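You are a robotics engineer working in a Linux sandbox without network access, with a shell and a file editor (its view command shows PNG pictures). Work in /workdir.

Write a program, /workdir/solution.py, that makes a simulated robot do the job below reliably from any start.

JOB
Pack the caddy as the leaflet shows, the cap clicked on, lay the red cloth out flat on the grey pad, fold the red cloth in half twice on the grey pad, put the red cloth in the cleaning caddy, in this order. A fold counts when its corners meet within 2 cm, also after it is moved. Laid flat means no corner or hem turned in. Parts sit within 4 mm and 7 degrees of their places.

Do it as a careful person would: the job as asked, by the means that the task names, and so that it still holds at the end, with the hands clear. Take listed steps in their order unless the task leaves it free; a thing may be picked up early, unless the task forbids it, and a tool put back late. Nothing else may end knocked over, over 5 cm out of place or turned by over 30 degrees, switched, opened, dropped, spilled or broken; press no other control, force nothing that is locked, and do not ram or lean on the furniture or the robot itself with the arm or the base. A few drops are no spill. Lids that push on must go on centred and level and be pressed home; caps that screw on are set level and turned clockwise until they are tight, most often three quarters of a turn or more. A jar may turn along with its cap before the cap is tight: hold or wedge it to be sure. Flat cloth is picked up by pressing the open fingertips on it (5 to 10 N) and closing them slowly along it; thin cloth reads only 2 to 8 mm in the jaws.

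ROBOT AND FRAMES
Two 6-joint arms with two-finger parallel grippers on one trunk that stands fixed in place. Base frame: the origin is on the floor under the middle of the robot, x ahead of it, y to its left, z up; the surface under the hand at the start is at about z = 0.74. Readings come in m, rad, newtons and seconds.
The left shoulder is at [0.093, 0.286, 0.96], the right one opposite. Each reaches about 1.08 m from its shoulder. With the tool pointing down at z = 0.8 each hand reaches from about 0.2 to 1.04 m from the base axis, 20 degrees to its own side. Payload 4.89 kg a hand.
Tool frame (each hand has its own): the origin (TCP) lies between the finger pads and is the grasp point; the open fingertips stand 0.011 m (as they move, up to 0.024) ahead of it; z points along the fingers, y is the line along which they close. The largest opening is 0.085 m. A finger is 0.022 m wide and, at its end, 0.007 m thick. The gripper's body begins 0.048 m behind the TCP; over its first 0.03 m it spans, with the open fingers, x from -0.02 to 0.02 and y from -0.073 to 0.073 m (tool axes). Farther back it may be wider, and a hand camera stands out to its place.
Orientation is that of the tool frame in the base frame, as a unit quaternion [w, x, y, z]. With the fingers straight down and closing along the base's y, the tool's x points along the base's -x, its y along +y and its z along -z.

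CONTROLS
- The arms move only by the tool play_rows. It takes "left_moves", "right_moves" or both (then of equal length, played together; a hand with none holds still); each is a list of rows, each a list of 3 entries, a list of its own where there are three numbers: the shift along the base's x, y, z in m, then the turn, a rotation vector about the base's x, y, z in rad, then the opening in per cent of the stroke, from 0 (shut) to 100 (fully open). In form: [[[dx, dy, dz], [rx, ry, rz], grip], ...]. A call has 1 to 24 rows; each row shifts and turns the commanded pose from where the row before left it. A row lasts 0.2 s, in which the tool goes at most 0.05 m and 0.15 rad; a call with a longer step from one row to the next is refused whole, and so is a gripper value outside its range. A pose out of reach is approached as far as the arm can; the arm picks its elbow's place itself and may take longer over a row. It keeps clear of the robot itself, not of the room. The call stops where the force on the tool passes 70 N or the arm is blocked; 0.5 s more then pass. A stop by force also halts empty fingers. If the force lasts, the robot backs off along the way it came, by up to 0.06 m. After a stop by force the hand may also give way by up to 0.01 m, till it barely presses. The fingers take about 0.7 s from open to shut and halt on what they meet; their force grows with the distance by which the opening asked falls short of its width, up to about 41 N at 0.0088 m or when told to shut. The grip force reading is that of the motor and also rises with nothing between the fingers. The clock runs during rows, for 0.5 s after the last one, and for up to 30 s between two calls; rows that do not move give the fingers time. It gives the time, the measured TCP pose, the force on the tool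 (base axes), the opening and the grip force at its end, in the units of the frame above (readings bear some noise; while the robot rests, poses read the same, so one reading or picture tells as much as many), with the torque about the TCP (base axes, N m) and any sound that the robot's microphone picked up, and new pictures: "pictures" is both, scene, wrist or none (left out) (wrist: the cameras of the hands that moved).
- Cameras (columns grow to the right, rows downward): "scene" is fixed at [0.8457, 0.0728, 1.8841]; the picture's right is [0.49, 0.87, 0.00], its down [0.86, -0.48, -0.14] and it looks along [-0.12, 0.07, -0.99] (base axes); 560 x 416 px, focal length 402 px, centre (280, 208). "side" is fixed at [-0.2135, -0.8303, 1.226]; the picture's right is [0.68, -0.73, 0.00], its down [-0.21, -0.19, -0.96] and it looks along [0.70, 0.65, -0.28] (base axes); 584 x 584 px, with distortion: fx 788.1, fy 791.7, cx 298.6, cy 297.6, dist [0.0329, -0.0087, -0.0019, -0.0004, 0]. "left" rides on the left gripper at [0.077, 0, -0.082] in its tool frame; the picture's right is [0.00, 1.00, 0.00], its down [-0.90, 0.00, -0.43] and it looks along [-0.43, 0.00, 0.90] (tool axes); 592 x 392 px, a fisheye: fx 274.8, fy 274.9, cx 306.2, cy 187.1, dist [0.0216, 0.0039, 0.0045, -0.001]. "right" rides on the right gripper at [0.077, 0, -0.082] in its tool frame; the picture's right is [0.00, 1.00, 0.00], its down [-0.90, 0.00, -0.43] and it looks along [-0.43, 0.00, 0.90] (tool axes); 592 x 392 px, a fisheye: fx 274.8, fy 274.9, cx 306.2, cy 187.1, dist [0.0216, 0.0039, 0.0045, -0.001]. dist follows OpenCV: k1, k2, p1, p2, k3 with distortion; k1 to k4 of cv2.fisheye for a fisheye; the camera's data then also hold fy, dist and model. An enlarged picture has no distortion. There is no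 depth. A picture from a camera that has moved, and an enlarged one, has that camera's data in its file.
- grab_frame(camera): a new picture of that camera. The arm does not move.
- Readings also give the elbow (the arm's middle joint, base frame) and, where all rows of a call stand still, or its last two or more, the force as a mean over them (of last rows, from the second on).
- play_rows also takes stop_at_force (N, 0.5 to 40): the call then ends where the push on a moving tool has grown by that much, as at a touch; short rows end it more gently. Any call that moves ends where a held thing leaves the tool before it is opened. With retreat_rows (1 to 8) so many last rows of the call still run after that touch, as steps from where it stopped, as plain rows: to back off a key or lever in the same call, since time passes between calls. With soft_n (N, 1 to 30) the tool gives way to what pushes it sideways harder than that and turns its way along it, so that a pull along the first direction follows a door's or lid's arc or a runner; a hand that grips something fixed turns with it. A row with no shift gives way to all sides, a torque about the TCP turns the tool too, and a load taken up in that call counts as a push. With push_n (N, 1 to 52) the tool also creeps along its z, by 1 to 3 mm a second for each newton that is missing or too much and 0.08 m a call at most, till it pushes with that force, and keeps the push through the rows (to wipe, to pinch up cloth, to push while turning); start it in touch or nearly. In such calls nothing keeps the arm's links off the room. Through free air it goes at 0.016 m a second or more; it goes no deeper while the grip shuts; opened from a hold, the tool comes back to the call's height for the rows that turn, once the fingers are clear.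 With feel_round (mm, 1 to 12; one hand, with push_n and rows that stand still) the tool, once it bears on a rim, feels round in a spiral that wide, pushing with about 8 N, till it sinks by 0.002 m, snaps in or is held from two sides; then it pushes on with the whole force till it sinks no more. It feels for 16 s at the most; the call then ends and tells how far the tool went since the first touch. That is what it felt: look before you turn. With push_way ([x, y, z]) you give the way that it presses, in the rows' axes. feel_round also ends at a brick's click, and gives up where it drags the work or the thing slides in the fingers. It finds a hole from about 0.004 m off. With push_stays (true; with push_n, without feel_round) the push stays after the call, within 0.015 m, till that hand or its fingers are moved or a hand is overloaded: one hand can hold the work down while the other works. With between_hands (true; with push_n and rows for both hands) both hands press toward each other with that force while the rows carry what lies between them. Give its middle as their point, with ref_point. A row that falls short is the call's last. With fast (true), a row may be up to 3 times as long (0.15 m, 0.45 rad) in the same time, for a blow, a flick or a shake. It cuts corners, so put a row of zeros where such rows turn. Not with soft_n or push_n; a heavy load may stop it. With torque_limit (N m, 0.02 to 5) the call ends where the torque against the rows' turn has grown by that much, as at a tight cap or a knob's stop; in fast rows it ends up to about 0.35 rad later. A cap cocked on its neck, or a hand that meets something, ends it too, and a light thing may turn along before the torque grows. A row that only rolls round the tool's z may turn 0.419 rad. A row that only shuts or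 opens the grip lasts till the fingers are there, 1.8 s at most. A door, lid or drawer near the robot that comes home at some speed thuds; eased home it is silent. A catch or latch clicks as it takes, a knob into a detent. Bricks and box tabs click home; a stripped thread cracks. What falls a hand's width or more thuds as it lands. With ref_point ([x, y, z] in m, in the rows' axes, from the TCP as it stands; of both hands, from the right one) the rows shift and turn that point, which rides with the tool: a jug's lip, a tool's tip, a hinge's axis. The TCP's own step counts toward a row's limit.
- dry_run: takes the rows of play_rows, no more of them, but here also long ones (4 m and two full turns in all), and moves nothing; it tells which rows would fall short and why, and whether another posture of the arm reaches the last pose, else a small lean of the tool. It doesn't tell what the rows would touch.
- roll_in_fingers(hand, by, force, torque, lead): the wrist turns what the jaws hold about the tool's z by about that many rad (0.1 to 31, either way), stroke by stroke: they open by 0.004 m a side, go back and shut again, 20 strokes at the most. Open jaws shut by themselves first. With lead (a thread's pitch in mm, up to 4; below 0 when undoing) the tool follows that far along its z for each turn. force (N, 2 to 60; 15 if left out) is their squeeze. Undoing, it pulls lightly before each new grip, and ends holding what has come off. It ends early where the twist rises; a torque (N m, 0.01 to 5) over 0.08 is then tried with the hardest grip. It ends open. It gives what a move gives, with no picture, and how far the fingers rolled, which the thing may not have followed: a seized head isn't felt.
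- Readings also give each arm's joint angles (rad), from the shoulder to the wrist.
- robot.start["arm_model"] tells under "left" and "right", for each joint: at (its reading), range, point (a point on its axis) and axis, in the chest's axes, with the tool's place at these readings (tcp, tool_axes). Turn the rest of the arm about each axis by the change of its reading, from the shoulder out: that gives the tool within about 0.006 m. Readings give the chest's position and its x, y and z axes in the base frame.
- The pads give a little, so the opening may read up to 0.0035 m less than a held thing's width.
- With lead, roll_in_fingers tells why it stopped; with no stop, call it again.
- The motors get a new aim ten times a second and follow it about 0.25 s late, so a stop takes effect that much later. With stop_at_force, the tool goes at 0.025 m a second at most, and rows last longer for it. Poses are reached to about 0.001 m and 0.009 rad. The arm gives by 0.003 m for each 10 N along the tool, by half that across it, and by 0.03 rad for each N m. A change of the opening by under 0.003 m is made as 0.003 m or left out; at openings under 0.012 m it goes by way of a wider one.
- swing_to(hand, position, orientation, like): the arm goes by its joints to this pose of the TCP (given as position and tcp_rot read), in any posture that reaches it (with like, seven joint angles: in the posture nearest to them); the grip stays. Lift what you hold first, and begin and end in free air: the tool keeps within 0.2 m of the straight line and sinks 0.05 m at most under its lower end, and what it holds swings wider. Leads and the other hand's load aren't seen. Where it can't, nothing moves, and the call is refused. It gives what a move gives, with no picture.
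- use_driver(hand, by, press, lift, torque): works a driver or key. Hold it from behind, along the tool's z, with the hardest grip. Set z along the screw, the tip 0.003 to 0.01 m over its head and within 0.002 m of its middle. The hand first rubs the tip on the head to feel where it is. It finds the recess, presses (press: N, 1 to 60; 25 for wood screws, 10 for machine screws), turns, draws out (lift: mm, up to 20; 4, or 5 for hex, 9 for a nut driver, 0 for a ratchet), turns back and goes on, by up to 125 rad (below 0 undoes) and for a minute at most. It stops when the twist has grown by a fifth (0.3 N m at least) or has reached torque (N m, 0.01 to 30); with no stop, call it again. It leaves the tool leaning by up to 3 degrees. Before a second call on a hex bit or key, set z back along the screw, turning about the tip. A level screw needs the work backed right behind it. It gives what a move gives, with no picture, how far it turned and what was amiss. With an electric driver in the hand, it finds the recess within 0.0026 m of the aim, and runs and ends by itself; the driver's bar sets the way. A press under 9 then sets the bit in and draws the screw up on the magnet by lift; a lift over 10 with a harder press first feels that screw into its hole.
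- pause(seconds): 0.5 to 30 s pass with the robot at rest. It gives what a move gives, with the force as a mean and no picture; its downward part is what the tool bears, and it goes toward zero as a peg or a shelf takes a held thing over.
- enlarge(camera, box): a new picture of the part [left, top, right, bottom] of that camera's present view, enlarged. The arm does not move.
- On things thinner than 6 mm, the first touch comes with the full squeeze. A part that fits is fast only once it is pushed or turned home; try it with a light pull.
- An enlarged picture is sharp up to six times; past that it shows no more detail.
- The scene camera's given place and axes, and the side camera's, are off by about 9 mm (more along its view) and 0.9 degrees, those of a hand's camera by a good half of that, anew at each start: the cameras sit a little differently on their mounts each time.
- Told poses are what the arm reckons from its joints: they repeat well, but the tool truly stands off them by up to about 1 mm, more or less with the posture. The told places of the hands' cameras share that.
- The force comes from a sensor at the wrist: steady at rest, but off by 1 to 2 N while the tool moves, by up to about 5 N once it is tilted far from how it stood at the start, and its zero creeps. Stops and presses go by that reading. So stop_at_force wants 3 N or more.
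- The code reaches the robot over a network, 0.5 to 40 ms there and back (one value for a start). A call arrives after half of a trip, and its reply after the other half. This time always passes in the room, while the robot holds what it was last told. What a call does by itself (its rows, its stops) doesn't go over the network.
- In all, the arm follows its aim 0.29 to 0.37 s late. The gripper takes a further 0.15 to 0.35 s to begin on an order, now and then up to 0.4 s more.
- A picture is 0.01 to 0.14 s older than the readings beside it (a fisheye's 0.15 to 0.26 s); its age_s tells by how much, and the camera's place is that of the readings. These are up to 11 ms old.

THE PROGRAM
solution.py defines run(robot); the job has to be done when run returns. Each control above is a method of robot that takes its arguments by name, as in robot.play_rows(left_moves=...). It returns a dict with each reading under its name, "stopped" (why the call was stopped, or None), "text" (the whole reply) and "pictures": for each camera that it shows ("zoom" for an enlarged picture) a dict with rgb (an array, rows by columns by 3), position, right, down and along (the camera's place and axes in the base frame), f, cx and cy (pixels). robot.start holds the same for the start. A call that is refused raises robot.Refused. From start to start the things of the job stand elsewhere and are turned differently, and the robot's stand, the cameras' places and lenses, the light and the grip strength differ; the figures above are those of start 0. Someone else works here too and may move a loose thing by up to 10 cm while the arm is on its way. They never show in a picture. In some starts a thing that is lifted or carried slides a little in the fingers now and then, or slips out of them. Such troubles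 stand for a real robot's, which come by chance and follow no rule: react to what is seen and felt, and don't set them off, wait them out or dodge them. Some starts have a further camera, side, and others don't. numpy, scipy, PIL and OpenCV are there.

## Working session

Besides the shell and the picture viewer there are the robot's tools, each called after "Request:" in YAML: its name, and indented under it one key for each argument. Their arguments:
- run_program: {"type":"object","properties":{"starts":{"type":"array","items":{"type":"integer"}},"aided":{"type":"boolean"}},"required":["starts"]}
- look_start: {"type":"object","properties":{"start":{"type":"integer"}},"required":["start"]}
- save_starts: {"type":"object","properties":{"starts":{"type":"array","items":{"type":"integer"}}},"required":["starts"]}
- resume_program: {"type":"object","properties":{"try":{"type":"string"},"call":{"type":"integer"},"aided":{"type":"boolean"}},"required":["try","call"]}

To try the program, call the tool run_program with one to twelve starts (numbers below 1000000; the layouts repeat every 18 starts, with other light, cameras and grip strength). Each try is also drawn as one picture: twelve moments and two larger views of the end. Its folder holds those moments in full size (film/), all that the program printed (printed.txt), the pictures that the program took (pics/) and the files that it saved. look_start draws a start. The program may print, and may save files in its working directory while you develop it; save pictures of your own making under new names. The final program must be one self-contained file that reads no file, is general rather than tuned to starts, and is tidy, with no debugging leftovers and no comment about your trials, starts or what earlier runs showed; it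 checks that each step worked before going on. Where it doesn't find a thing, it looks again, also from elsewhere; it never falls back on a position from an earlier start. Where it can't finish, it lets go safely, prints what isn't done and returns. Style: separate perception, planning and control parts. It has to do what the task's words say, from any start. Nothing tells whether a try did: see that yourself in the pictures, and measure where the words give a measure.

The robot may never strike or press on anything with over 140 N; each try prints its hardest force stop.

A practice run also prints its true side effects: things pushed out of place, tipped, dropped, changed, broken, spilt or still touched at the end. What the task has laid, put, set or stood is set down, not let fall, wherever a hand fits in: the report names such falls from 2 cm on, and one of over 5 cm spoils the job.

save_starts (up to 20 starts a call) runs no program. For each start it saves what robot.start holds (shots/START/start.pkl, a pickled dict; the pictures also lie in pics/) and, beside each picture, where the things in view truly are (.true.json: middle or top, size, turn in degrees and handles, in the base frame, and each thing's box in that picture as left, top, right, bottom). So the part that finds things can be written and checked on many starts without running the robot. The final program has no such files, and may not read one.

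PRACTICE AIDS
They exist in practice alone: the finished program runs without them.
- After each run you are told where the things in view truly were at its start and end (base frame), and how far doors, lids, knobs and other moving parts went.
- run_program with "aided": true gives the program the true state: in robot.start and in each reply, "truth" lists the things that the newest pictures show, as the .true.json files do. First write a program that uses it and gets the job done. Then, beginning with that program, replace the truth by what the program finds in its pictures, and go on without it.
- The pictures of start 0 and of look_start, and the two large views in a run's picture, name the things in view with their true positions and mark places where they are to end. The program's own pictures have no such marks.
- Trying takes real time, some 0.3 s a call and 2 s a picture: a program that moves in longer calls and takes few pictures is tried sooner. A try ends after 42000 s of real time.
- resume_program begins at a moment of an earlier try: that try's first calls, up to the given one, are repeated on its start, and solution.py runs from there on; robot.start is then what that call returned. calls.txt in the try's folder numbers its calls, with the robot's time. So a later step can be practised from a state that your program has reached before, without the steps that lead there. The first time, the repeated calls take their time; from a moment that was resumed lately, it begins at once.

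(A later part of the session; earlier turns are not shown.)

View /workdir/v/a.png

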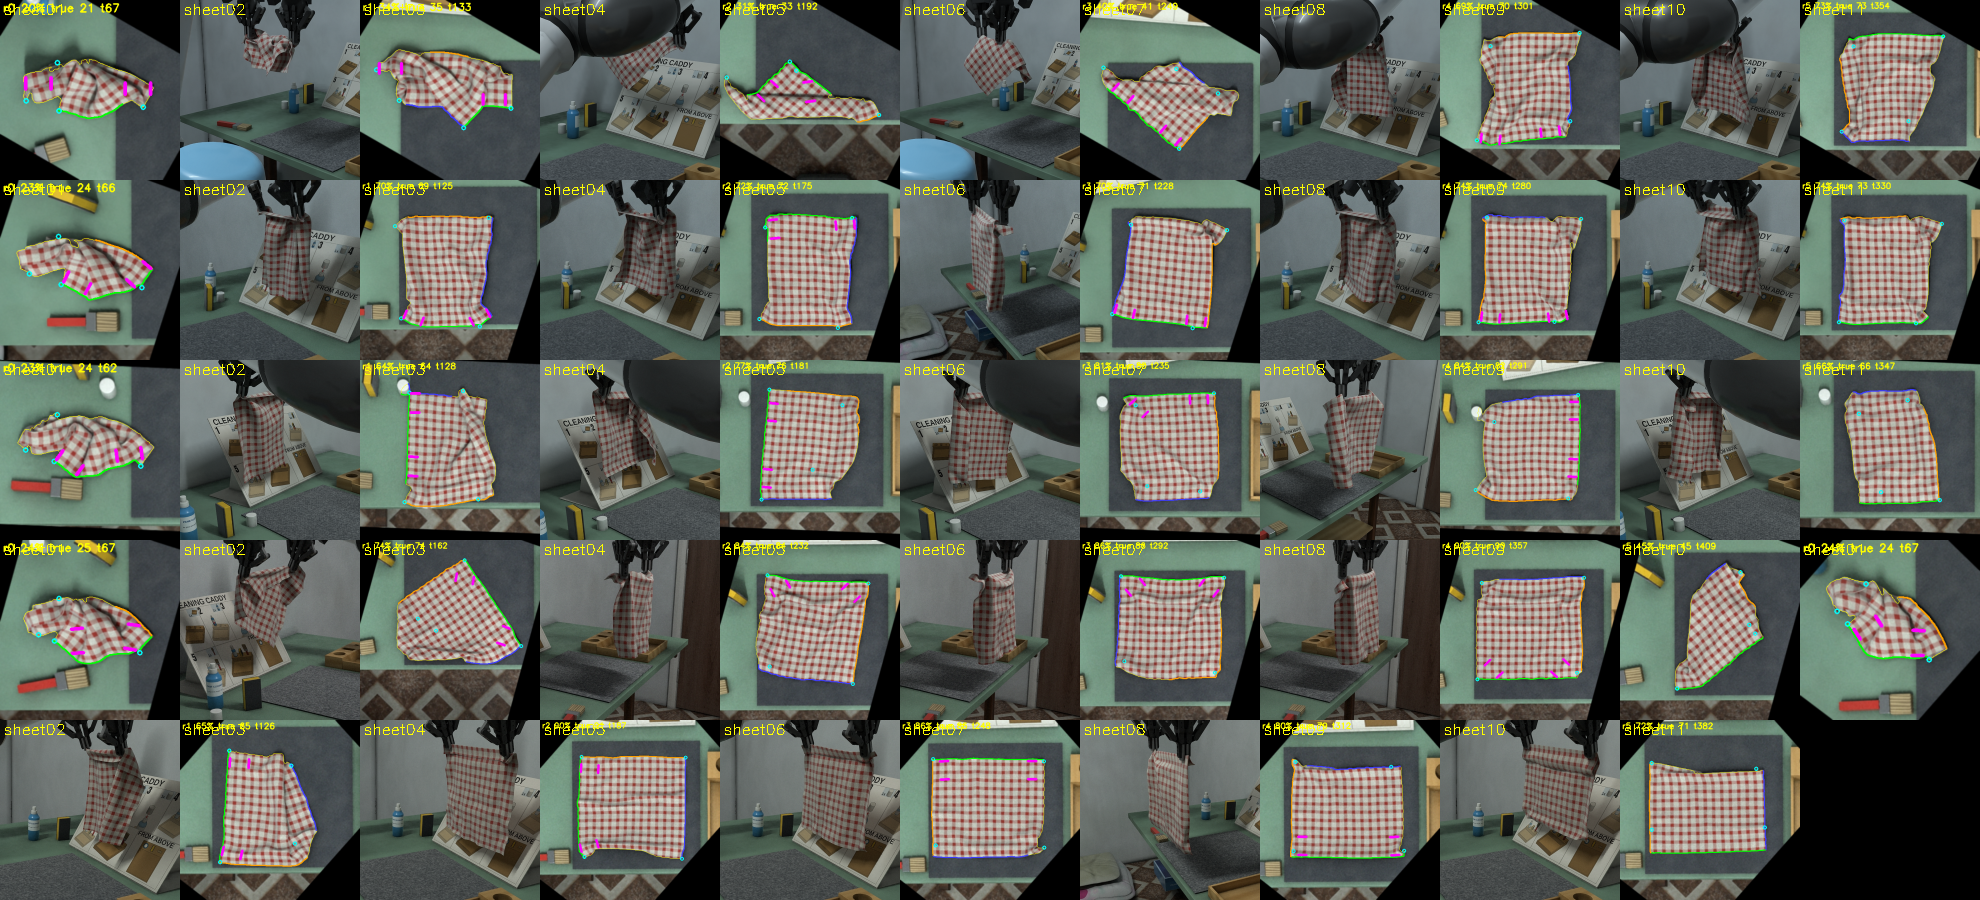

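```bash
cd /workdir/dev/src; cat 00_head.py 10_geom.py 40_cloth.py
```

```text
"""Pack the cleaning caddy, then spread, fold and stow the red cloth."""

import copy
import functools
import heapq
import itertools
import math

import cv2
import numpy as np
from scipy import ndimage
from scipy.spatial import ConvexHull
from scipy.spatial.distance import cdist
from scipy.spatial.transform import Rotation

HANDS = ("left", "right")
STROKE = 0.085
UP = np.array([0.0, 0.0, 1.0])


class Trouble(Exception):
    """A step cannot go on as planned."""


class Stopped(Trouble):
    """The robot ended a motion early."""
# ======================================================================================
# Geometry
# ======================================================================================

def unit(v):
    v = np.asarray(v, float)
    return v / max(np.linalg.norm(v), 1e-12)


def turn(vector):
    """Rotation matrix of a rotation vector."""
    return cv2.Rodrigues(np.asarray(vector, float))[0]


def turn_between(a, b):
    """Rotation vector, in base axes, that takes orientation a to orientation b."""
    return Rotation.from_matrix(b @ a.T).as_rotvec()


def wrap(angle, period=2 * math.pi):
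    return (angle + period / 2) % period - period / 2


def heading(angle):
    return np.array([math.cos(angle), math.sin(angle), 0.0])


def bearing(v):
    return math.atan2(v[1], v[0])


def at_height(point, z):
    return np.array([point[0], point[1], z], float)


def tool_axes(yaw=0.0, lean=0.0):
    """Fingers down and closing across the heading yaw, leaning toward it by lean."""
    return turn(UP * yaw) @ turn([0.0, -lean, 0.0]) @ np.diag([-1.0, 1.0, -1.0])


class Pose:
    """A position p and an orientation R."""

    def __init__(self, p, R=None):
        self.p = np.array(p, float)
        self.R = np.eye(3) if R is None else np.array(R, float)

    def __matmul__(self, other):
        return Pose(self.p + self.R @ other.p, self.R @ other.R)

    def inverse(self):
        return Pose(-self.R.T @ self.p, self.R.T)

    def apply(self, points):
        return np.asarray(points, float) @ self.R.T + self.p

    def shifted(self, shift):
        return Pose(self.p + shift, self.R)

    def raised(self, height):
        return self.shifted(UP * height)

    def nudged(self, change):
        """Shifted by change[:3] and turned by change[3:], both in the parent's axes."""
        return Pose(self.p + change[:3], turn(change[3:6]) @ self.R)

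    def toward(self, other, part):
        return Pose(self.p + part * (other.p - self.p),
                    turn(part * turn_between(self.R, other.R)) @ self.R)


class Box:
    """An obstacle; a round one is a cylinder about its own z."""

    def __init__(self, pose, size, is_round=False):
        self.pose, self.half, self.round = pose, np.array(size, float) / 2, is_round


class Boxes:
    """Several boxes, stacked so that many points are tested at once."""

    def __init__(self, boxes):
        self.p = np.reshape([b.pose.p for b in boxes], (-1, 3))
        self.R = np.reshape([b.pose.R for b in boxes], (-1, 3, 3))
        self.half = np.reshape([b.half for b in boxes], (-1, 3))
        self.round = np.array([b.round for b in boxes], bool)

    def local(self, points):
        return (np.reshape(points, (1, -1, 3)) - self.p[:, None]) @ self.R

    def distances(self, points):
        """From each point to the nearest box; below zero inside."""
        local = np.abs(self.local(points))
        local[self.round, :, 0] = np.linalg.norm(local[self.round, :, :2], axis=-1)
        local[self.round, :, 1] = 0.0
        beyond = local - self.half[:, None]
        return (np.linalg.norm(np.maximum(beyond, 0), axis=-1)
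                + np.minimum(beyond.max(-1), 0)).min(0, initial=1.0)

    def gap(self, balls):
        return float((self.distances(balls[:, :3]) - balls[:, 3]).min())

    def hide(self, eye, points):
        """Which of the points lie inside a box, or behind one as seen from the eye."""
        start = self.local(eye)
        way = self.local(points) - start
        way[np.abs(way) < 1e-9] = 1e-9
        a, b = ((side * self.half[:, None] - start) / way for side in (1, -1))
        enters, leaves = np.minimum(a, b).max(-1), np.maximum(a, b).min(-1)
        return ((enters < np.minimum(leaves, 1.0)) & (leaves > 0)).any(0)
# ======================================================================================
# Perception: the cloth
# ======================================================================================

CLOTH_SIDE = 0.296


def disc(radius):
    return cv2.getStructuringElement(cv2.MORPH_ELLIPSE, (2 * radius + 1,) * 2)


class Edge:
    """A stretch of the cloth's outline, with a point for each millimetre and the cloth on its left."""

    def __init__(self, line, merit=0.0):
        self.line, self.merit = line, merit
        self.length = Sheet.STEP * (len(line) - 1)

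    def at(self, run):
        """The point this far along, and the way out of the cloth there."""
        index = int(np.clip(run / Sheet.STEP, 0, len(self.line) - 1))
        near = self.line[max(index - 22, 0):index + 23]
        return self.line[index], np.cross(unit(near[-1] - near[0]), UP)


class Sheet:
    """The cloth as one view shows it, laid onto a level plane."""

    STEP = 0.001

    def __init__(self, view, centre, size, table):
        self.plan = Plan(centre, size, self.STEP)
        self.rgb = cv2.GaussianBlur(self.plan.picture(view), (0, 0), 0.8)
        self.colours = Colours(self.rgb)
        self.seen = self.plan.seen(view) & within(table, self.plan.points, -0.004)
        self.mask = self.segment()
        self.area = self.mask.sum() * self.STEP ** 2
        self.outline = np.zeros((0, 3))
        if self.area:
            contour = cv2.findContours(self.mask, cv2.RETR_EXTERNAL, cv2.CHAIN_APPROX_NONE)[0][0]
            self.outline = self.evenly(self.plan.point(contour[:, 0]))

    def segment(self):
        """The checks that are red or pink, and the white ones among and beside them."""
        colours = self.colours
        pink = cv2.morphologyEx((colours.pink & self.seen).astype(np.uint8), cv2.MORPH_OPEN, disc(1))
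        labels, count = ndimage.label(cv2.morphologyEx(pink, cv2.MORPH_CLOSE, disc(10)))
        sizes = np.bincount(labels.ravel(), minlength=2)[1:]
        if sizes.max() * self.STEP ** 2 < 0.001:
            return np.zeros_like(pink)
        core = ndimage.binary_fill_holes(labels == 1 + sizes.argmax()).astype(np.uint8)
        weight = (core & pink).astype(np.float32)
        red = self.rgb[..., 0]
        usual = cv2.blur(red * weight, (61, 61)) / (cv2.blur(weight, (61, 61)) + 1e-6)
        white = ((red > 0.72 * usual) & (colours.redness > -0.1) & ~colours.wood & ~colours.yellow
                 & (cv2.dilate(core, disc(22)) > 0) & self.seen)
        mask = cv2.morphologyEx((white | (weight > 0)).astype(np.uint8), cv2.MORPH_OPEN, disc(1))
        mask = cv2.morphologyEx(mask | cv2.erode(core, disc(5)), cv2.MORPH_CLOSE, disc(2))
        labels, _ = ndimage.label(mask)
        return ndimage.binary_fill_holes(
            labels == 1 + np.bincount(labels.ravel())[1:].argmax()).astype(np.uint8)

    def evenly(self, points):
        """A closed line, smoothed, counterclockwise and with a point for each millimetre."""
        points = ndimage.gaussian_filter1d(points, 1.2, axis=0, mode="wrap")
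        if np.cross(points - points.mean(0), np.roll(points, -1, 0) - points)[:, 2].sum() < 0:
            points = points[::-1]
        points = np.vstack([points, points[:1]])
        run = np.append(0.0, np.cumsum(np.linalg.norm(np.diff(points, axis=0), axis=1)))
        return np.column_stack([np.interp(np.arange(0, run[-1], self.STEP), run, c) for c in points.T])

    def bends(self, reach=16):
        """By how much the outline turns left round each of its points."""
        line = self.outline
        ahead, behind = np.roll(line, -reach, 0) - line, line - np.roll(line, reach, 0)
        return np.arctan2(np.cross(behind, ahead)[:, 2], (behind * ahead).sum(1))

    def alignment(self):
        """0 to 1 for each point of the outline: how well the checks run along it, as at a hem."""
        line = ndimage.gaussian_filter1d(self.outline, 6, axis=0, mode="wrap")
        inward = np.cross(UP, np.roll(line, -1, 0) - np.roll(line, 1, 0))
        inward /= np.linalg.norm(inward, axis=1, keepdims=True)
        cells = self.plan.cell(line[:, None] + np.arange(0.003, 0.0245, self.STEP)[:, None] * inward[:, None])
        strip = cv2.remap(self.colours.redness.astype(np.float32), *np.float32(cells.transpose(2, 0, 1)),
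                          cv2.INTER_LINEAR)

        def along(values):
            return ndimage.uniform_filter1d(values, 43, axis=0, mode="wrap")

        base = along(strip).mean(1) ** 2
        stripes = along(strip).var(1) * np.maximum(along(strip.mean(1) ** 2) - base, 0.0)
        return 2 * np.sqrt(stripes) / (along((strip ** 2).mean(1)) - base + 1e-9)

    def hems(self):
        """Stretches of the outline that are hems rather than folds, the best first."""
        count, bends = len(self.outline), self.bends()
        peaks = (bends == ndimage.maximum_filter1d(bends, 21, mode="wrap")) & (bends > 0.55)
        worth = np.clip(self.alignment() - 0.55, -0.2, 0.25) / 0.25
        worth[peaks & (bends > 1.15) | (bends < -1.0)] = -count
        line, peaks, hems = np.vstack([self.outline] * 3), np.flatnonzero(np.tile(peaks, 3)), []
        first, size = np.meshgrid(np.arange(count, 2 * count, 2), np.arange(60, min(300, count // 2), 2))
        early, late = line[first + 30] - line[first], line[first + size] - line[first + size - 30]
        straight = (early * late).sum(-1) > 0.15 * (early ** 2).sum(-1)
        while first.size:
            total = np.cumsum(np.tile(worth, 3))
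            merits = np.where(straight, total[first + size] - total[first - 1], 0.0)
            if merits.max() < 25:
                break
            a, b = first.flat[merits.argmax()], (first + size).flat[merits.argmax()]
            worth[np.arange(a, b) % count] = -count
            a = min(peaks[(peaks > a - 36) & (peaks < a + 10)], key=lambda i: abs(i - a), default=a)
            b = min(peaks[(peaks < b + 36) & (peaks > b - 10)], key=lambda i: abs(i - b), default=b)
            hems.append(Edge(line[a:b + 1], self.STEP * merits.max()))
        return hems

    def ends(self, way):
        """Where the cloth's outline lies farthest against and along a direction."""
        depth = ndimage.gaussian_filter1d(self.outline @ way, 8, mode="wrap")
        return self.outline[depth.argmin()], self.outline[depth.argmax()]

    def depth(self, points):
        """How far inside the outline the points lie; below zero outside."""
        cells = np.clip(self.plan.cell(points).round().astype(int), 0, len(self.mask) - 1)
        return (np.where(self.mask[cells[:, 1], cells[:, 0]] > 0, 1.0, -1.0)
                * cdist(np.asarray(points)[:, :2], self.outline[:, :2]).min(1))


class Quad:
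    """Four straight edges fitted to a sheet's outline; edge i runs from corner i to the next."""

    def __init__(self, sheet):
        line = sheet.outline
        middle, _, angle = cv2.minAreaRect((1000 * line[:, :2]).astype(np.float32))
        middle = at_height(np.array(middle) / 1000, sheet.plan.z)
        self.outs, offsets = [], []
        for quarter in range(4):
            out = heading(wrap(math.radians(angle), math.pi / 2) + quarter * math.pi / 2)
            depth, across = (line - middle) @ out, (line - middle) @ np.cross(UP, out)
            near = (depth > 0.6 * depth.max()) & (np.abs(across) < 0.85 * np.abs(across).max())
            depth, across, weights = depth[near], across[near], np.ones(near.sum())
            for scale in (0.008, 0.004, 0.002, 0.002):
                slope, offset = np.polyfit(across, depth, 1, w=weights)
                inside = offset + slope * across - depth
                weights = 1 / (1 + (inside / np.where(inside > 0, scale, 2 * scale)) ** 2)
            self.outs.append(unit(out - slope * np.cross(UP, out)))
            offsets.append(self.outs[-1] @ (middle + offset * out))
        self.corners = np.array([at_height(np.linalg.solve(
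            [self.outs[i - 1][:2], self.outs[i][:2]], [offsets[i - 1], offsets[i]]), middle[2])
            for i in range(4)])
        self.middle = self.corners.mean(0)
        self.lengths = np.linalg.norm(np.roll(self.corners, -1, 0) - self.corners, axis=1)
        self.blunt = cdist(self.corners, line).min(1)
        inside = np.array(offsets) - line @ np.transpose(self.outs)
        self.dents = np.array([inside[inside.argmin(1) == i, i].max(initial=0.0) for i in range(4)])
        self.bulge = -inside.min()
```

```bash
cd /workdir/dev/src; cat 60_holds.py
```

```text
# ======================================================================================
# Planning: pinches of the cloth, and the ways along which it is carried
# ======================================================================================

SIDES = {"left": 1.0, "right": -1.0}
PINCH_GAP, PINCH_HOVER = 0.042, 0.04
P = dict(run=0.045, style="along", height=0.001, rough=False, drag=0.03, pitch=0.5, first=1)  #D


class Hold:
    """Where a hand's shut fingertips are, the hand's yaw, and its tilt as a rotation vector.

    draw is how far the hand goes along its closing line while the jaws shut on the cloth.
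    """

    def __init__(self, point, yaw, tilt=(0.0, 0.0, 0.0), draw=0.0):
        self.p, self.yaw, self.tilt, self.draw = np.array(point, float), yaw, np.array(tilt, float), draw

    @classmethod
    def of(cls, pose):
        axis = np.cross(-UP, pose.R[:, 2])
        tilt = unit(axis) * math.atan2(np.linalg.norm(axis), -pose.R[2, 2])
        hold = cls(pose.p, bearing(-(turn(-tilt) @ pose.R)[:, 0]), tilt)
        return hold.shifted(pose.p - hold.pose().p)

    @property
    def line(self):
        return heading(self.yaw + math.pi / 2)

    def at(self, point):
        return Hold(point, self.yaw, self.tilt, self.draw)

    def shifted(self, shift):
        return self.at(self.p + shift)

    def tilted(self, tilt):
        return Hold(self.p, self.yaw, self.tilt + tilt, self.draw)

    def opened(self):
        return self.shifted(-self.draw * self.line)

    def toward(self, other, part):
        return Hold(self.p + part * (other.p - self.p), self.yaw + part * (other.yaw - self.yaw),
                    self.tilt + part * (other.tilt - self.tilt), other.draw)

    def pose(self, gap=0.0):
        """The tool's pose, with the lowest edge of its fingertips at the hold's height."""
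        R = turn(self.tilt) @ tool_axes(self.yaw)
        dip = 0.009 * abs(R[2, 0]) + (gap / 2 + 0.003) * abs(R[2, 1])
        return Pose(self.p - finger_reach(gap) * R[:, 2] + dip * UP, R)


def shifted(holds, shift):
    return {hand: hold.shifted(shift) for hand, hold in holds.items()}


def middle_of(holds):
    return np.mean([hold.p for hold in holds.values()], axis=0)


def inward(holds):
    """For each hand the level direction toward the other; none for a hand that works alone."""
    return {hand: unit(at_height(middle_of(holds) - hold.p, 0.0)) for hand, hold in holds.items()}


def spanned(holds, span):
    """Two holds, this far apart about their middle."""
    return {h: holds[h].at(middle_of(holds) - span / 2 * way) for h, way in inward(holds).items()}


def course(start, end, count, rise=1.0):
    """Holds from start to end, two hands as if joined by a rod; a rise over 1 changes height late."""
    first, last = middle_of(start), middle_of(end)

    def hold(hand, t):
        a, b = (start[hand].p - first)[:2], (end[hand].p - last)[:2]
        arm = (1 - t) * np.linalg.norm(a) + t * np.linalg.norm(b)
        point = first + t * (last - first) + arm * heading(bearing(a) + t * wrap(bearing(b) - bearing(a)))
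        return start[hand].toward(end[hand], t).at(at_height(point, start[hand].toward(end[hand], t ** rise).p[2]))

    return [{hand: hold(hand, t) for hand in start} for t in np.arange(1, count + 1) / count]


class Pinch:
    """Where the middle of the open fingers is set, and the heading along which they close."""

    def __init__(self, point, line, cost=0.0):
        self.p, self.line, self.cost = point, line, cost


class Grab:
    """Two places by which to lift the cloth, each with the pinches that would do there.

    The cloth lies toward body from them; unseen is how much of the held hem may lie beyond them unseen.
    """

    def __init__(self, places, body, unseen):
        self.places, self.body, self.unseen = places, body, unseen


def hem_grab(hem):
    """Holds near the ends of a hem, but off its corners, which a pinch would crease."""
    run, places = float(np.clip((hem.length - 0.16) / 2, 0.026, P["run"])), []
    for along, end in ((run, 1.0), (hem.length - run, -1.0)):
        point, out = hem.at(along)
        places.append([Pinch(point - inset * out, bearing(out) + end * skew, 1.5 * (style != P["style"]) + cost)
                       for style, inset, skew, cost in (("along", 0.016, math.pi / 2, 0.0),
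                                                        ("beak", 0.029, math.pi / 4, 0.2),
                                                        ("across", 0.029, 0.0, 0.3),
                                                        ("bias", 0.032, -math.pi / 4, 0.4))])
    body = np.cross(UP, unit(places[1][0].p - places[0][0].p))
    return Grab(places, body, max(CLOTH_SIDE - hem.length, 0.0))


def rough_grab(sheet, angle):
    """Holds at the cloth's two ends along a heading, whatever part of it lies there."""
    middle, places = sheet.outline.mean(0), []
    for tip in sheet.ends(heading(angle)):
        pinches = []
        for inset, line in itertools.product((0.028, 0.04, 0.055), np.arange(4) * math.pi / 4):
            point = tip + inset * unit(middle - tip)
            if sheet.depth(point + np.outer([0.025, 0.0, -0.025], heading(line))).min() > 0.002:
                pinches.append(Pinch(point, line, 25 * inset))
        places.append(pinches[:5])
    if not all(places):
        return None
    body = np.cross(UP, unit(places[1][0].p - places[0][0].p))
    return Grab(places, body * math.copysign(1.0, body @ (middle - places[0][0].p)), 0.15)


def spreading_grabs(sheet):
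    """Ways to lift the cloth so that it opens: long hems first, then its far ends."""
    hems = sheet.hems()
    angles = sorted(np.arange(8) * math.pi / 8, key=lambda a: -np.ptp(sheet.outline @ heading(a)))
    grabs = [hem_grab(hem) for hem in hems if hem.merit > 0.085 and hem.length > 0.15]
    if P["rough"] and sheet.area < 0.3 * CLOTH_SIDE ** 2: grabs = []  #D
    return grabs + list(filter(None, (rough_grab(sheet, angle) for angle in angles)))


class Carry:
    """A plan for the cloth: the holds at which it is pinched and let go, and the way it is laid."""

    def __init__(self, cost, start, end, way):
        self.cost, self.start, self.end, self.way = cost, start, end, way

    def hanging(self, holds, back, height):
        """Upright holds this far short of the given ones, and this much higher."""
        return {h: hold.shifted(height * UP - back * self.way).tilted(-hold.tilt) for h, hold in holds.items()}


class ClothPlanner:
    """Finds postures in which the hands hold the cloth, clear of the room and of each other."""

    def __init__(self, arms, room):
        self.arms, self.room = arms, room
        self.boxes = Boxes(room.boxes(cloth=False))

    def options(self, hand, hold, level):
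        """(cost, hold, balls) for each lean that the hand can take; level keeps both fingertips down."""
        arm, options = self.arms[hand], []
        axes = [(0.0, hold.line)] + ([] if level else [(1.5, heading(hold.yaw))])
        for (cost, axis), lean in itertools.product(axes, np.arange(-0.72, 0.73, 0.09)):
            leaning = hold.tilted(lean * axis)
            shut, wide = leaning.pose(), leaning.opened().pose(PINCH_GAP)
            if arm.reaches(shut, 0.012) and arm.reaches(wide.raised(PINCH_HOVER), 0.008):
                free = self.boxes.gap(arm.balls(wide, PINCH_GAP))
                if free > 0.004:
                    options.append((cost + 3 * lean ** 2 + 40 * max(0.015 - free, 0.0), leaning,
                                    arm.balls(shut, 0.02)))
        return sorted(options, key=lambda option: option[0])

    @staticmethod
    def together(options):
        """The cheapest of the hands' options that leave room for each other: its cost and holds."""
        for choice in sorted(itertools.product(*options.values()), key=lambda c: sum(o[0] for o in c)):
            if len(choice) == 1 or ball_gap(choice[0][2], choice[1][2]) > 0.012:
                return sum(o[0] for o in choice), {h: o[1] for h, o in zip(options, choice)}
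        return np.inf, None

    def carries(self, pinches, motion, way, cost=0.0):
        """The cheapest ways to pinch the cloth and to let it go after a motion, which is a Pose."""
        swing, choices = bearing(motion.R[:, 0]), {}
        steady = (inward({hand: options[0] for hand, options in pinches.items()}) if len(pinches) > 1
                  else dict.fromkeys(pinches, -way @ motion.R))
        for hand in pinches:
            arm, choices[hand] = self.arms[hand], []
            for pinch, side in itertools.product(pinches[hand], (1, -1)):
                start = Hold(pinch.p, pinch.line + side * math.pi / 2)
                start.draw = PINCH_GAP / 2 * start.line @ steady[hand]
                start.p += start.draw * start.line
                end = Hold(motion.apply(start.p), start.yaw + swing, draw=start.draw)
                roll = arm.roll(start.pose()) - swing + wrap(arm.outward(end.p) - arm.outward(start.p))
                if abs(roll) < arm.roll_limit - 0.3:
                    first, last = self.options(hand, start, True), self.options(hand, end, False)
                    if first and last:
                        choices[hand].append((pinch.cost + first[0][0] + last[0][0], pinch.cost, first, last))
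        carries = []
        for choice in sorted(itertools.product(*choices.values()), key=lambda c: sum(o[0] for o in c)):
            if len(carries) > 2 and sum(o[0] for o in choice) > min(c.cost for c in carries) - cost:
                break
            a, start = self.together({h: o[2] for h, o in zip(choices, choice)})
            b, end = self.together({h: o[3] for h, o in zip(choices, choice)}) if start else (a, None)
            if end:
                carries.append(Carry(cost + a + b + sum(o[1] for o in choice), start, end, way))
        return carries

    def feasible(self, carries, steps):
        """The cheapest carry for which the hands can follow the holds that steps(carry) gives."""
        return next((carry for carry in sorted(carries, key=lambda c: c.cost)[:12]
                     if all(map(self.allows, steps(carry)))), None)

    def allows(self, holds):
        try:
            return bool(self.poses(holds))
        except Trouble:
            return False

    def spreading(self, grab):
        """How to lift the cloth by a grab and lay it over the pad, with the same face up if possible."""
        pad, points = self.room.pad, np.array([place[0].p for place in grab.places])
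        aside = 0.012 + min(grab.unseen / 2, 0.055)
        for body in (grab.body, -grab.body):
            carries = []
            for way in (pad.R[:, 0], -pad.R[:, 0]):
                swing = wrap(bearing(-way) - bearing(body))
                if abs(swing) < 1.9:
                    R = turn(UP * swing)
                    goal = pad.apply([0.0, aside, P["height"]]) + (0.13 + min(grab.unseen / 4, 0.025)) * way
                    order = 1 if (R @ (points[0] - points[1])) @ pad.R[:, 1] > 0 else -1
                    carries += self.carries(dict(zip(HANDS, grab.places[::order])),
                                            Pose(goal - R @ points.mean(0), R), way, 0.5 * abs(swing))
            carry = self.feasible(carries, lambda c: course(c.start, self.aloft(c, c.end), 10, 0.5)
                                  + course(self.aloft(c, c.end), c.end, 6))
            if carry:
                carry.flip = body is not grab.body  #D
                return carry
        return None

    def hauling(self, grab):
        """How one hand lifts the cloth by a place of a grab and trails it onto the pad."""
        carries = []
        for hand, place in itertools.product(HANDS, grab.places):
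            goal = self.room.pad.apply([-0.13, 0.14, 0.004])
            carries += self.carries({hand: place}, Pose(goal - place[0].p), np.zeros(3))
        return self.feasible(carries, lambda c: self.trailing(c.start))

    def trailing(self, holds):
        """The holds by which one hand takes the cloth aloft and lays it across the pad."""
        high, end = ({h: Hold(self.room.pad.apply(point), hold.yaw) for h, hold in holds.items()}
                     for point in ([0.09, -0.02, 0.34], [-0.13, 0.14, 0.004]))
        return course(holds, high, 14, 0.4) + course(high, end, 16)

    def aloft(self, carry, holds, height=0.335):
        """The holds from which the hanging cloth is laid: over the pad's other end."""
        return carry.hanging(holds, (middle_of(holds) - self.room.pad.p) @ carry.way + 0.148 + P["drag"], height)

    def folding(self, quad, edges):
        """How to lift the cloth by its middle line and lay it, doubled, toward one of these edges."""
        pad, corners, carries = self.room.pad, quad.corners, []
        for edge in edges:
            ends = np.array([corners[edge] + corners[edge - 1], corners[edge - 3] + corners[edge - 2]]) / 2
            across = unit(ends[1] - ends[0])
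            ends += np.outer([0.017, -0.017], across)
            way, out = pad.R @ heading(edge * math.pi / 2), np.cross(across, UP)
            R = turn(UP * wrap(bearing(way) - bearing(out)))
            motion = Pose(pad.apply([0.0, 0.01, 0.006]) + 0.062 * way - R @ ends.mean(0), R)
            for order in (1, -1):
                carries += self.carries({h: [Pinch(p, bearing(out))] for h, p in zip(HANDS, ends[::order])},
                                        motion, way)
        return self.feasible(carries, lambda c: self.doubling(c, c.start))

    @staticmethod
    def doubling(carry, holds):
        """The holds by which the pinched middle line rises, goes back and is laid forward."""
        up, back = shifted(carry.start, 0.145 * UP), shifted(carry.end, 0.14 * UP - 0.185 * carry.way)
        end = {h: hold.tilted(P["pitch"] * np.cross(UP, carry.way)) for h, hold in carry.end.items()}
        return course(holds, up, 8) + course(up, back, 7) + course(back, end, 16, 1.3)

    def stowing(self, quad, spine):
        """How to lift the folded cloth by the edge that is its spine and lay it in the tray."""
        caddy, out, carries = self.room.caddy, quad.outs[spine], []
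        point = (quad.corners[spine] + quad.corners[spine - 3]) / 2 - 0.03 * out
        for way in (caddy.R[:, 1], -caddy.R[:, 1]):
            R = turn(UP * (bearing(way) - bearing(out)))
            goal = caddy.apply(Caddy.TRAY_MIDDLE + 0.005 * UP) + 0.044 * way
            carries += self.carries({"right": [Pinch(point, bearing(out))]}, Pose(goal - R @ point, R), way,
                                    abs(bearing(R[:, 0])))
        return self.feasible(carries, lambda c: self.ferrying(c, c.start))

    @staticmethod
    def ferrying(carry, holds):
        """The holds by which the folded cloth rises, goes over to the tray and is laid in it."""
        up, over = shifted(holds, 0.16 * UP), carry.hanging(carry.end, 0.112, 0.18)
        down = shifted(over, -0.08 * UP)
        return course(holds, up, 9) + course(up, over, 16) + course(over, down, 6) + course(down, carry.end, 14, 1.3)

    def poses(self, holds, gap=0.0):
        """Poses for these holds, leaning as little more as reach and room demand."""
        for apart in np.arange(0.0, 0.7, 0.06):
            poses = {}
            for (hand, hold), way in zip(holds.items(), inward(holds).values()):
                arm = self.arms[hand]
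                outward = np.cross(heading(arm.outward(hold.p)), UP)
                leaning = (hold.tilted(apart * np.cross(UP, -way) + lean * outward).pose(gap)
                           for lean in np.arange(0.0, 1.2, 0.03))
                poses[hand] = next((pose for pose in leaning if arm.reaches(pose, 0.005)), None)
                if poses[hand] is None:
                    raise Trouble("the %s hand does not reach where the cloth has to go" % hand)
            balls = [self.arms[h].balls(pose, gap) for h, pose in poses.items()]
            if min(map(self.boxes.gap, balls)) < 0.002:
                break
            if len(balls) == 1 or ball_gap(*balls) > 0.008:
                return poses
        raise Trouble("the hands have no room to carry the cloth")

    def path(self, steps, gaps=0.0):
        """For each hand, the poses for a list of holds."""
        poses = [self.poses(holds, gap) for holds, gap in zip(steps, np.broadcast_to(gaps, len(steps)))]
        return {hand: [step[hand] for step in poses] for hand in poses[0]}
```

```bash
cd /workdir/dev/src; cat 80_fold.py 70_ctl.py
```

```text
# ======================================================================================
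# Control: spreading, folding and stowing the cloth
# ======================================================================================

PINCH_FORCE = 7.0


class Folder:
    """Handles the cloth."""

    def __init__(self, rig, room, survey):
        self.rig, self.room, self.survey = rig, room, survey
        self.planner = ClothPlanner(rig.arms, room)

    def inspect(self):
        sheet = self.survey.cloth()
        self.planner = ClothPlanner(self.rig.arms, self.room)
        return sheet

    def holding(self, hand):
        return self.rig.asked[hand] == 0.0 and 0.0012 < self.rig.gap(hand) < 0.03

    def follow(self, steps, gaps=None, **options):
        """Takes the hands through a list of holds; returns the last."""
        path = self.planner.path(steps, 0.0 if gaps is None else gaps)
        self.rig.move(path, None if gaps is None else dict.fromkeys(path, gaps), **options)
        return steps[-1]

    def carry(self, steps, **options):
        """The same with the cloth in the fingers."""
        holds = self.follow(steps, **options)
        if not all(map(self.holding, holds)):
            raise Trouble("the cloth has slipped from the fingers")
        return holds

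    def press(self, hand, force):
        """Lowers the hand from just over the cloth till it pushes on it."""
        rig = self.rig
        idle = rig.force(hand)[2]
        for _ in range(3):
            rig.grip({hand: rig.asked[hand]}, rows=6, push_n=force, push_way=[0, 0, -1])
            if rig.force(hand)[2] - idle > 0.65 * force:
                break
        log("  press", hand, balance(rig, hand))  #D

    def pinch(self, holds):
        """Presses the open fingertips on the cloth, shuts them along it and lifts it a little."""
        rig, empty, lifted = self.rig, list(holds), {}
        for hand in sorted(holds, key=lambda h: -holds[h].p[0]):
            rig.travel(hand, holds[hand].opened().pose(PINCH_GAP).raised(PINCH_HOVER), PINCH_GAP)
        for gap in PINCH_GAP + np.array([0.0, 0.006, 0.012]):
            for hand in empty:
                pose = holds[hand].opened().pose(gap)
                if gap > PINCH_GAP:
                    rig.move({hand: pose.raised(PINCH_HOVER)}, {hand: gap}, step=0.01)
                rig.move({hand: pose.raised(0.004)}, step=0.01, stop_at_force=5.0)
                self.press(hand, PINCH_FORCE)
            self.gather({hand: holds[hand] for hand in empty}, gap)
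            lifted.update({h: holds[h].at(Hold.of(rig.pose(h)).p + 0.018 * UP) for h in empty})
            try:
                rig.move({h: lifted[h].pose() for h in empty}, step=0.005)
            except Stopped:
                rig.rest()
            pinched(rig, holds)  #D
            empty = [hand for hand in holds if not self.holding(hand)]
            if not empty:
                return lifted
        raise Trouble("the fingers did not catch the cloth")

    def gather(self, holds, gap):
        """Shuts the pressed fingers slowly, rubbing a little; they rise as they grow longer."""
        rig, parts = self.rig, np.minimum(np.arange(1, 14) / 10, 1.0)
        gaps = np.where(gap * (1 - parts) > 0.012, gap * (1 - parts), 0.0)
        rig.play({h: [rig.pose(h).shifted(t * (hold.draw * hold.line + 0.0016 * UP)
                                          + 0.0006 * (i % 2) * heading(hold.yaw)) for i, t in enumerate(parts)]
                  for h, hold in holds.items()}, dict.fromkeys(holds, gaps))

    def unpinch(self, holds):
        """Opens the fingers on the cloth as they were shut, which smooths the pinch out, and lifts them."""
        opened = {h: hold.opened() for h, hold in holds.items()}
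        self.follow([holds] + course(holds, opened, 7), PINCH_GAP * np.minimum(np.arange(2, 10) / 7, 1.0))
        self.follow([shifted(opened, PINCH_HOVER * UP)], [PINCH_GAP])

    def spread(self, grab):
        """Lifts the cloth by a grab, draws it taut and lays it over the pad; tells whether it could."""
        rig, planner = self.rig, self.planner
        carry = planner.spreading(grab)
        if carry is None:
            return False
        planned(self, carry)  #D
        holds = self.pinch(carry.start)
        span = min(np.linalg.norm(holds["left"].p - holds["right"].p) - 0.01, 0.25)
        holds = self.carry(course(holds, planner.aloft(carry, spanned(carry.end, span)), 20, 0.5))
        rig.rest()
        apart = course(holds, spanned(holds, 0.42), int((0.42 - span) / 0.005))
        self.carry([holds] + list(itertools.takewhile(planner.allows, apart)), stop_at_force=3.0)
        span = np.linalg.norm(Hold.of(rig.pose("left")).p - Hold.of(rig.pose("right")).p) - 0.003
        hung(rig, span)  #D
        end = shifted(spanned(carry.end, span), max(span / 2 - 0.15, 0.0) * self.room.pad.R[:, 1])
        high, low = planner.aloft(carry, end), shifted(end, 0.014 * UP - 0.035 * carry.way)
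        touching = planner.aloft(carry, end, 0.28 + min(grab.unseen / 3, 0.05))
        self.carry(course(high, touching, 3) + course(touching, low, 20, 1.1) + course(low, end, 4))
        tipshot(rig, end, "down")  #D
        self.unpinch(end)
        tipshot(rig, end, "up", -0.04, 0.15)  #D
        return True

    def haul(self, grab):
        """Trails the cloth onto the pad with one hand; tells whether it could."""
        carry = self.planner.hauling(grab)
        if carry:
            planned(self, carry)  #D
            self.unpinch(self.carry(self.planner.trailing(self.pinch(carry.start))))
        return carry is not None

    def fold(self, quad, edges):
        """Folds the cloth in half; returns the edge at which the fold then lies."""
        carry = self.planner.folding(quad, edges)
        if carry is None:
            raise Trouble("the hands cannot reach the cloth's middle line")
        planned(self, carry)  #D
        holds = self.carry(self.planner.doubling(carry, self.pinch(carry.start)))
        corners_now(self.rig, "down")  #D
        self.rig.grip(dict.fromkeys(holds, 0.022))
        past = shifted(holds, 0.045 * carry.way - 0.003 * UP)
        self.follow(course(holds, past, 6) + [shifted(past, PINCH_HOVER * UP)], [0.022] * 7)
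        return round(bearing(carry.way) / (math.pi / 2)) % 4

    def stow(self, quad, spine):
        """Lays the folded cloth in the caddy's tray."""
        carry = self.planner.stowing(quad, spine)
        if carry is None:
            raise Trouble("the hand cannot take the folded cloth to the tray")
        planned(self, carry)  #D
        steps = self.planner.ferrying(carry, self.pinch(carry.start))
        self.carry(steps[:25]); hung(self.rig, 0); steps = steps[25:]  #D
        self.unpinch(self.carry(steps))

    def pat(self, quad, index):
        """Pushes a raised corner over and presses it down."""
        rig, tip = self.rig, at_height(quad.corners[index], self.room.pad.p[2])
        out = unit(at_height(tip - quad.middle, 0.0))
        hand = HANDS[bool(tip[1] < quad.middle[1])]
        yaw = wrap(bearing(out) + math.pi / 2, math.pi)
        stages = [{hand: Hold(tip - inside * out + height * UP, yaw)}
                  for inside, height in ((0.075, PINCH_HOVER), (0.075, 0.014), (0.035, 0.012), (0.018, 0.004))]
        rig.park(other_hand(hand))
        rig.travel(hand, self.planner.poses(stages[0])[hand], 0.0)
        self.follow([holds for a, b in zip(stages, stages[1:]) for holds in course(a, b, 4)])
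        self.press(hand, 6.0)
        self.follow([shifted(stages[-1], PINCH_HOVER * UP)])

    def centre(self, quad):
        """Slides the open cloth to its place on the pad, under the shut fingertips."""
        pad = self.room.pad
        now = Pose(at_height(quad.middle, pad.p[2]), turn(UP * bearing(quad.outs[0] - quad.outs[2])))
        goal = pad.shifted(0.01 * pad.R[:, 1])
        lead = 0.05 * unit(now.inverse().apply(goal.p))[0]
        start, end = ({h: Hold(pose.apply([lead, 0.09 * side, 0.0]), bearing(pose.R[:, 0]))
                       for h, side in SIDES.items()} for pose in (now, goal))
        above = self.planner.poses(shifted(start, PINCH_HOVER * UP))
        for hand, pose in above.items():
            self.rig.travel(hand, pose, 0.0)
        self.follow(course(shifted(start, PINCH_HOVER * UP), start, 4) + [start] + course(start, end, 8) + [end])
        self.follow([shifted(end, PINCH_HOVER * UP)])

    def put_down(self):
        """Frees the hands after trouble; cloth that hangs from one of them is laid on the pad."""
        rig, pad = self.rig, self.room.pad
        holder = next((hand for hand in HANDS[::-1] if self.holding(hand)
                       and rig.pose(hand).p[2] > pad.p[2] + 0.07), None)
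        for hand in HANDS:
            if hand != holder and np.linalg.norm(rig.pose(hand).p - PARKING[hand].p) > 0.01:
                rig.grip({hand: max(rig.gap(hand), 0.03)})
                rig.move({hand: rig.arms[hand].drawn_in(rig.pose(hand).raised(0.05))})
                rig.park(hand)
        if holder:
            try:
                self.follow(self.planner.trailing({holder: Hold.of(rig.pose(holder))}))
            finally:
                self.unpinch({holder: Hold.of(rig.pose(holder))})
# ======================================================================================
# Control: the robot's motions and senses
# ======================================================================================

ROW_SHIFT, ROW_TURN, ROWS_PER_CALL = 0.046, 0.144, 24
PARKING = {"left": Pose([0.45, 0.5, 1.05], tool_axes()), "right": Pose([0.45, -0.5, 1.05], tool_axes())}


def other_hand(hand):
    return HANDS[hand == HANDS[0]]


class Rig:
    """Keeps the newest readings, turns poses into rows and takes the pictures."""

    def __init__(self, robot, room):
        self.robot, self.room = robot, room
        self.reading = robot.start
        chest = np.array(robot.start["chest position"])
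        self.arms = {h: ArmModel(robot.start["arm_model"][h], chest) for h in HANDS}
        self.cameras = {name: Camera(name, robot.start["pictures"][name],
                                     self.pose(name) if name in HANDS else None)
                        for name in HANDS + ("scene",)}
        self.asked = {h: self.gap(h) for h in HANDS}
        self.loads = dict.fromkeys(HANDS)
        self.still = True

    def pose(self, hand):
        w, x, y, z = self.reading[hand + "_tcp_rot"]
        return Pose(self.reading[hand + "_position"], Rotation.from_quat([x, y, z, w]).as_matrix())

    def gap(self, hand):
        return self.reading[hand + "_finger_gap"]

    def force(self, hand):
        return np.array(self.reading[hand + "_wrist_force"])

    def squeeze(self, hand):
        return self.reading[hand + "_grip_force"]

    def heard(self, *sounds):
        return any(line.startswith("heard") and sound in line
                   for line in self.reading["text"].splitlines() for sound in sounds)

    def balls(self, hand):
        return self.arms[hand].balls(self.pose(hand), self.gap(hand))

    def play(self, paths, gaps=None, **options):
        """Plays one row for each pose of the hands' paths; tells whether a touch ended it."""
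        count = len(next(iter(paths.values())))
        gaps = {h: np.broadcast_to((gaps or {}).get(h, self.asked[h]), count) for h in paths}
        last = {h: self.pose(h) for h in paths}
        for hand, path in paths.items():
            if not all(self.arms[hand].reaches(pose, 0.001) for pose in path):
                raise Trouble("the %s hand cannot reach along its path" % hand)
        for first in range(0, count, ROWS_PER_CALL):
            moves = {}
            for hand, path in paths.items():
                rows = []
                for i in range(first, min(first + ROWS_PER_CALL, count)):
                    self.asked[hand] = float(np.clip(gaps[hand][i], 0.0, STROKE))
                    rows.append([(path[i].p - last[hand].p).tolist(),
                                 turn_between(last[hand].R, path[i].R).tolist(),
                                 100.0 * self.asked[hand] / STROKE])
                    last[hand] = path[i]
                moves[hand + "_moves"] = rows
            self.reading, self.still = self.robot.play_rows(**moves, **options), False
            played(self, paths, count, options)  #D
            reason = self.reading["stopped"]
            if reason and ("as much as was asked" in reason
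                           or "feel_round" in options and "left the tool" not in reason):
                return True
            if reason:
                raise Stopped(reason)
        return False

    def move(self, goals, gaps=None, step=ROW_SHIFT, **options):
        """Moves the hands together along straight lines through their lists of poses."""
        goals = {h: [self.pose(h)] + (g if isinstance(g, list) else [g]) for h, g in goals.items()}
        paths = {h: [] for h in goals}
        for leg in range(1, len(next(iter(goals.values())))):
            count = 1
            for poses in goals.values():
                a, b = poses[leg - 1], poses[leg]
                count = max(count, math.ceil(np.linalg.norm(b.p - a.p) / step),
                            math.ceil(np.linalg.norm(turn_between(a.R, b.R)) / ROW_TURN))
            for hand, poses in goals.items():
                paths[hand] += [poses[leg - 1].toward(poses[leg], (i + 1) / count)
                                for i in range(count)]
        return self.play(paths, gaps, **options)

    def grip(self, gaps, rows=1, **options):
        """Takes the fingers to these openings, in so many rows."""
        return self.play({h: [self.pose(h)] * rows for h in gaps},
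                         {h: np.linspace(self.asked[h], g, rows + 1)[1:] for h, g in gaps.items()},
                         **options)

    def travel(self, hand, goal, gap=None):
        """Takes the hand, with what it holds, round the obstacles to the goal."""
        widest = max(self.gap(hand), gap or 0.0)
        route = plan_route(self.arms[hand], self.pose(hand), goal, widest, self.room,
                           self.balls(other_hand(hand)), self.loads[hand])
        self.move({hand: route}, None if gap is None else {hand: gap})

    def park(self, *hands):
        """Takes the hands out of each other's way and out of the scene camera's view."""
        for hand in sorted(hands or HANDS, key=lambda h: self.pose(h).p[0]):
            if np.linalg.norm(self.pose(hand).p - PARKING[hand].p) > 0.01:
                self.travel(hand, PARKING[hand])

    def rest(self, seconds=0.5):
        self.reading, self.still = self.robot.pause(seconds=seconds), True

    def view(self, camera, take, key):
        if not self.still:
            self.rest()
        balls = [self.balls(hand) for hand in HANDS if hand != camera]
        if camera in HANDS:
            tool, own = self.pose(camera), placed_balls(self.pose(camera), self.gap(camera))
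            balls.append(own[tool.inverse().apply(own[:, :3])[:, 2] > -0.06])
        blockers = np.vstack(balls) + [0.0, 0.0, 0.0, 0.002]
        reply = take()
        pictured(self, camera, reply)  #D
        return View(self.cameras[camera], reply["pictures"][key], blockers)

    def look(self, camera):
        return self.view(camera, lambda: self.robot.grab_frame(camera=camera), camera)

    def zoom(self, camera, point, size):
        """An enlarged view that is about this high (m) at the point."""
        own = self.cameras[camera]
        eye = (self.pose(camera) @ own.mount if camera in HANDS else own.mount) @ own.correction
        shape = np.array([1.0, 1.0]) if camera in HANDS else own.lens.size / own.lens.size[1]
        half = min(own.lens.f[0] * math.atan(size / 2 / np.linalg.norm(point - eye.p)), 190.0) * shape
        middle = np.clip(own.lens.pixels(eye.inverse().apply(point)), half, own.lens.size - half)
        box = [int(v) for v in np.concatenate([middle - half, middle + half])]
        return self.view(camera, lambda: self.robot.enlarge(camera=camera, box=box), "zoom")
```

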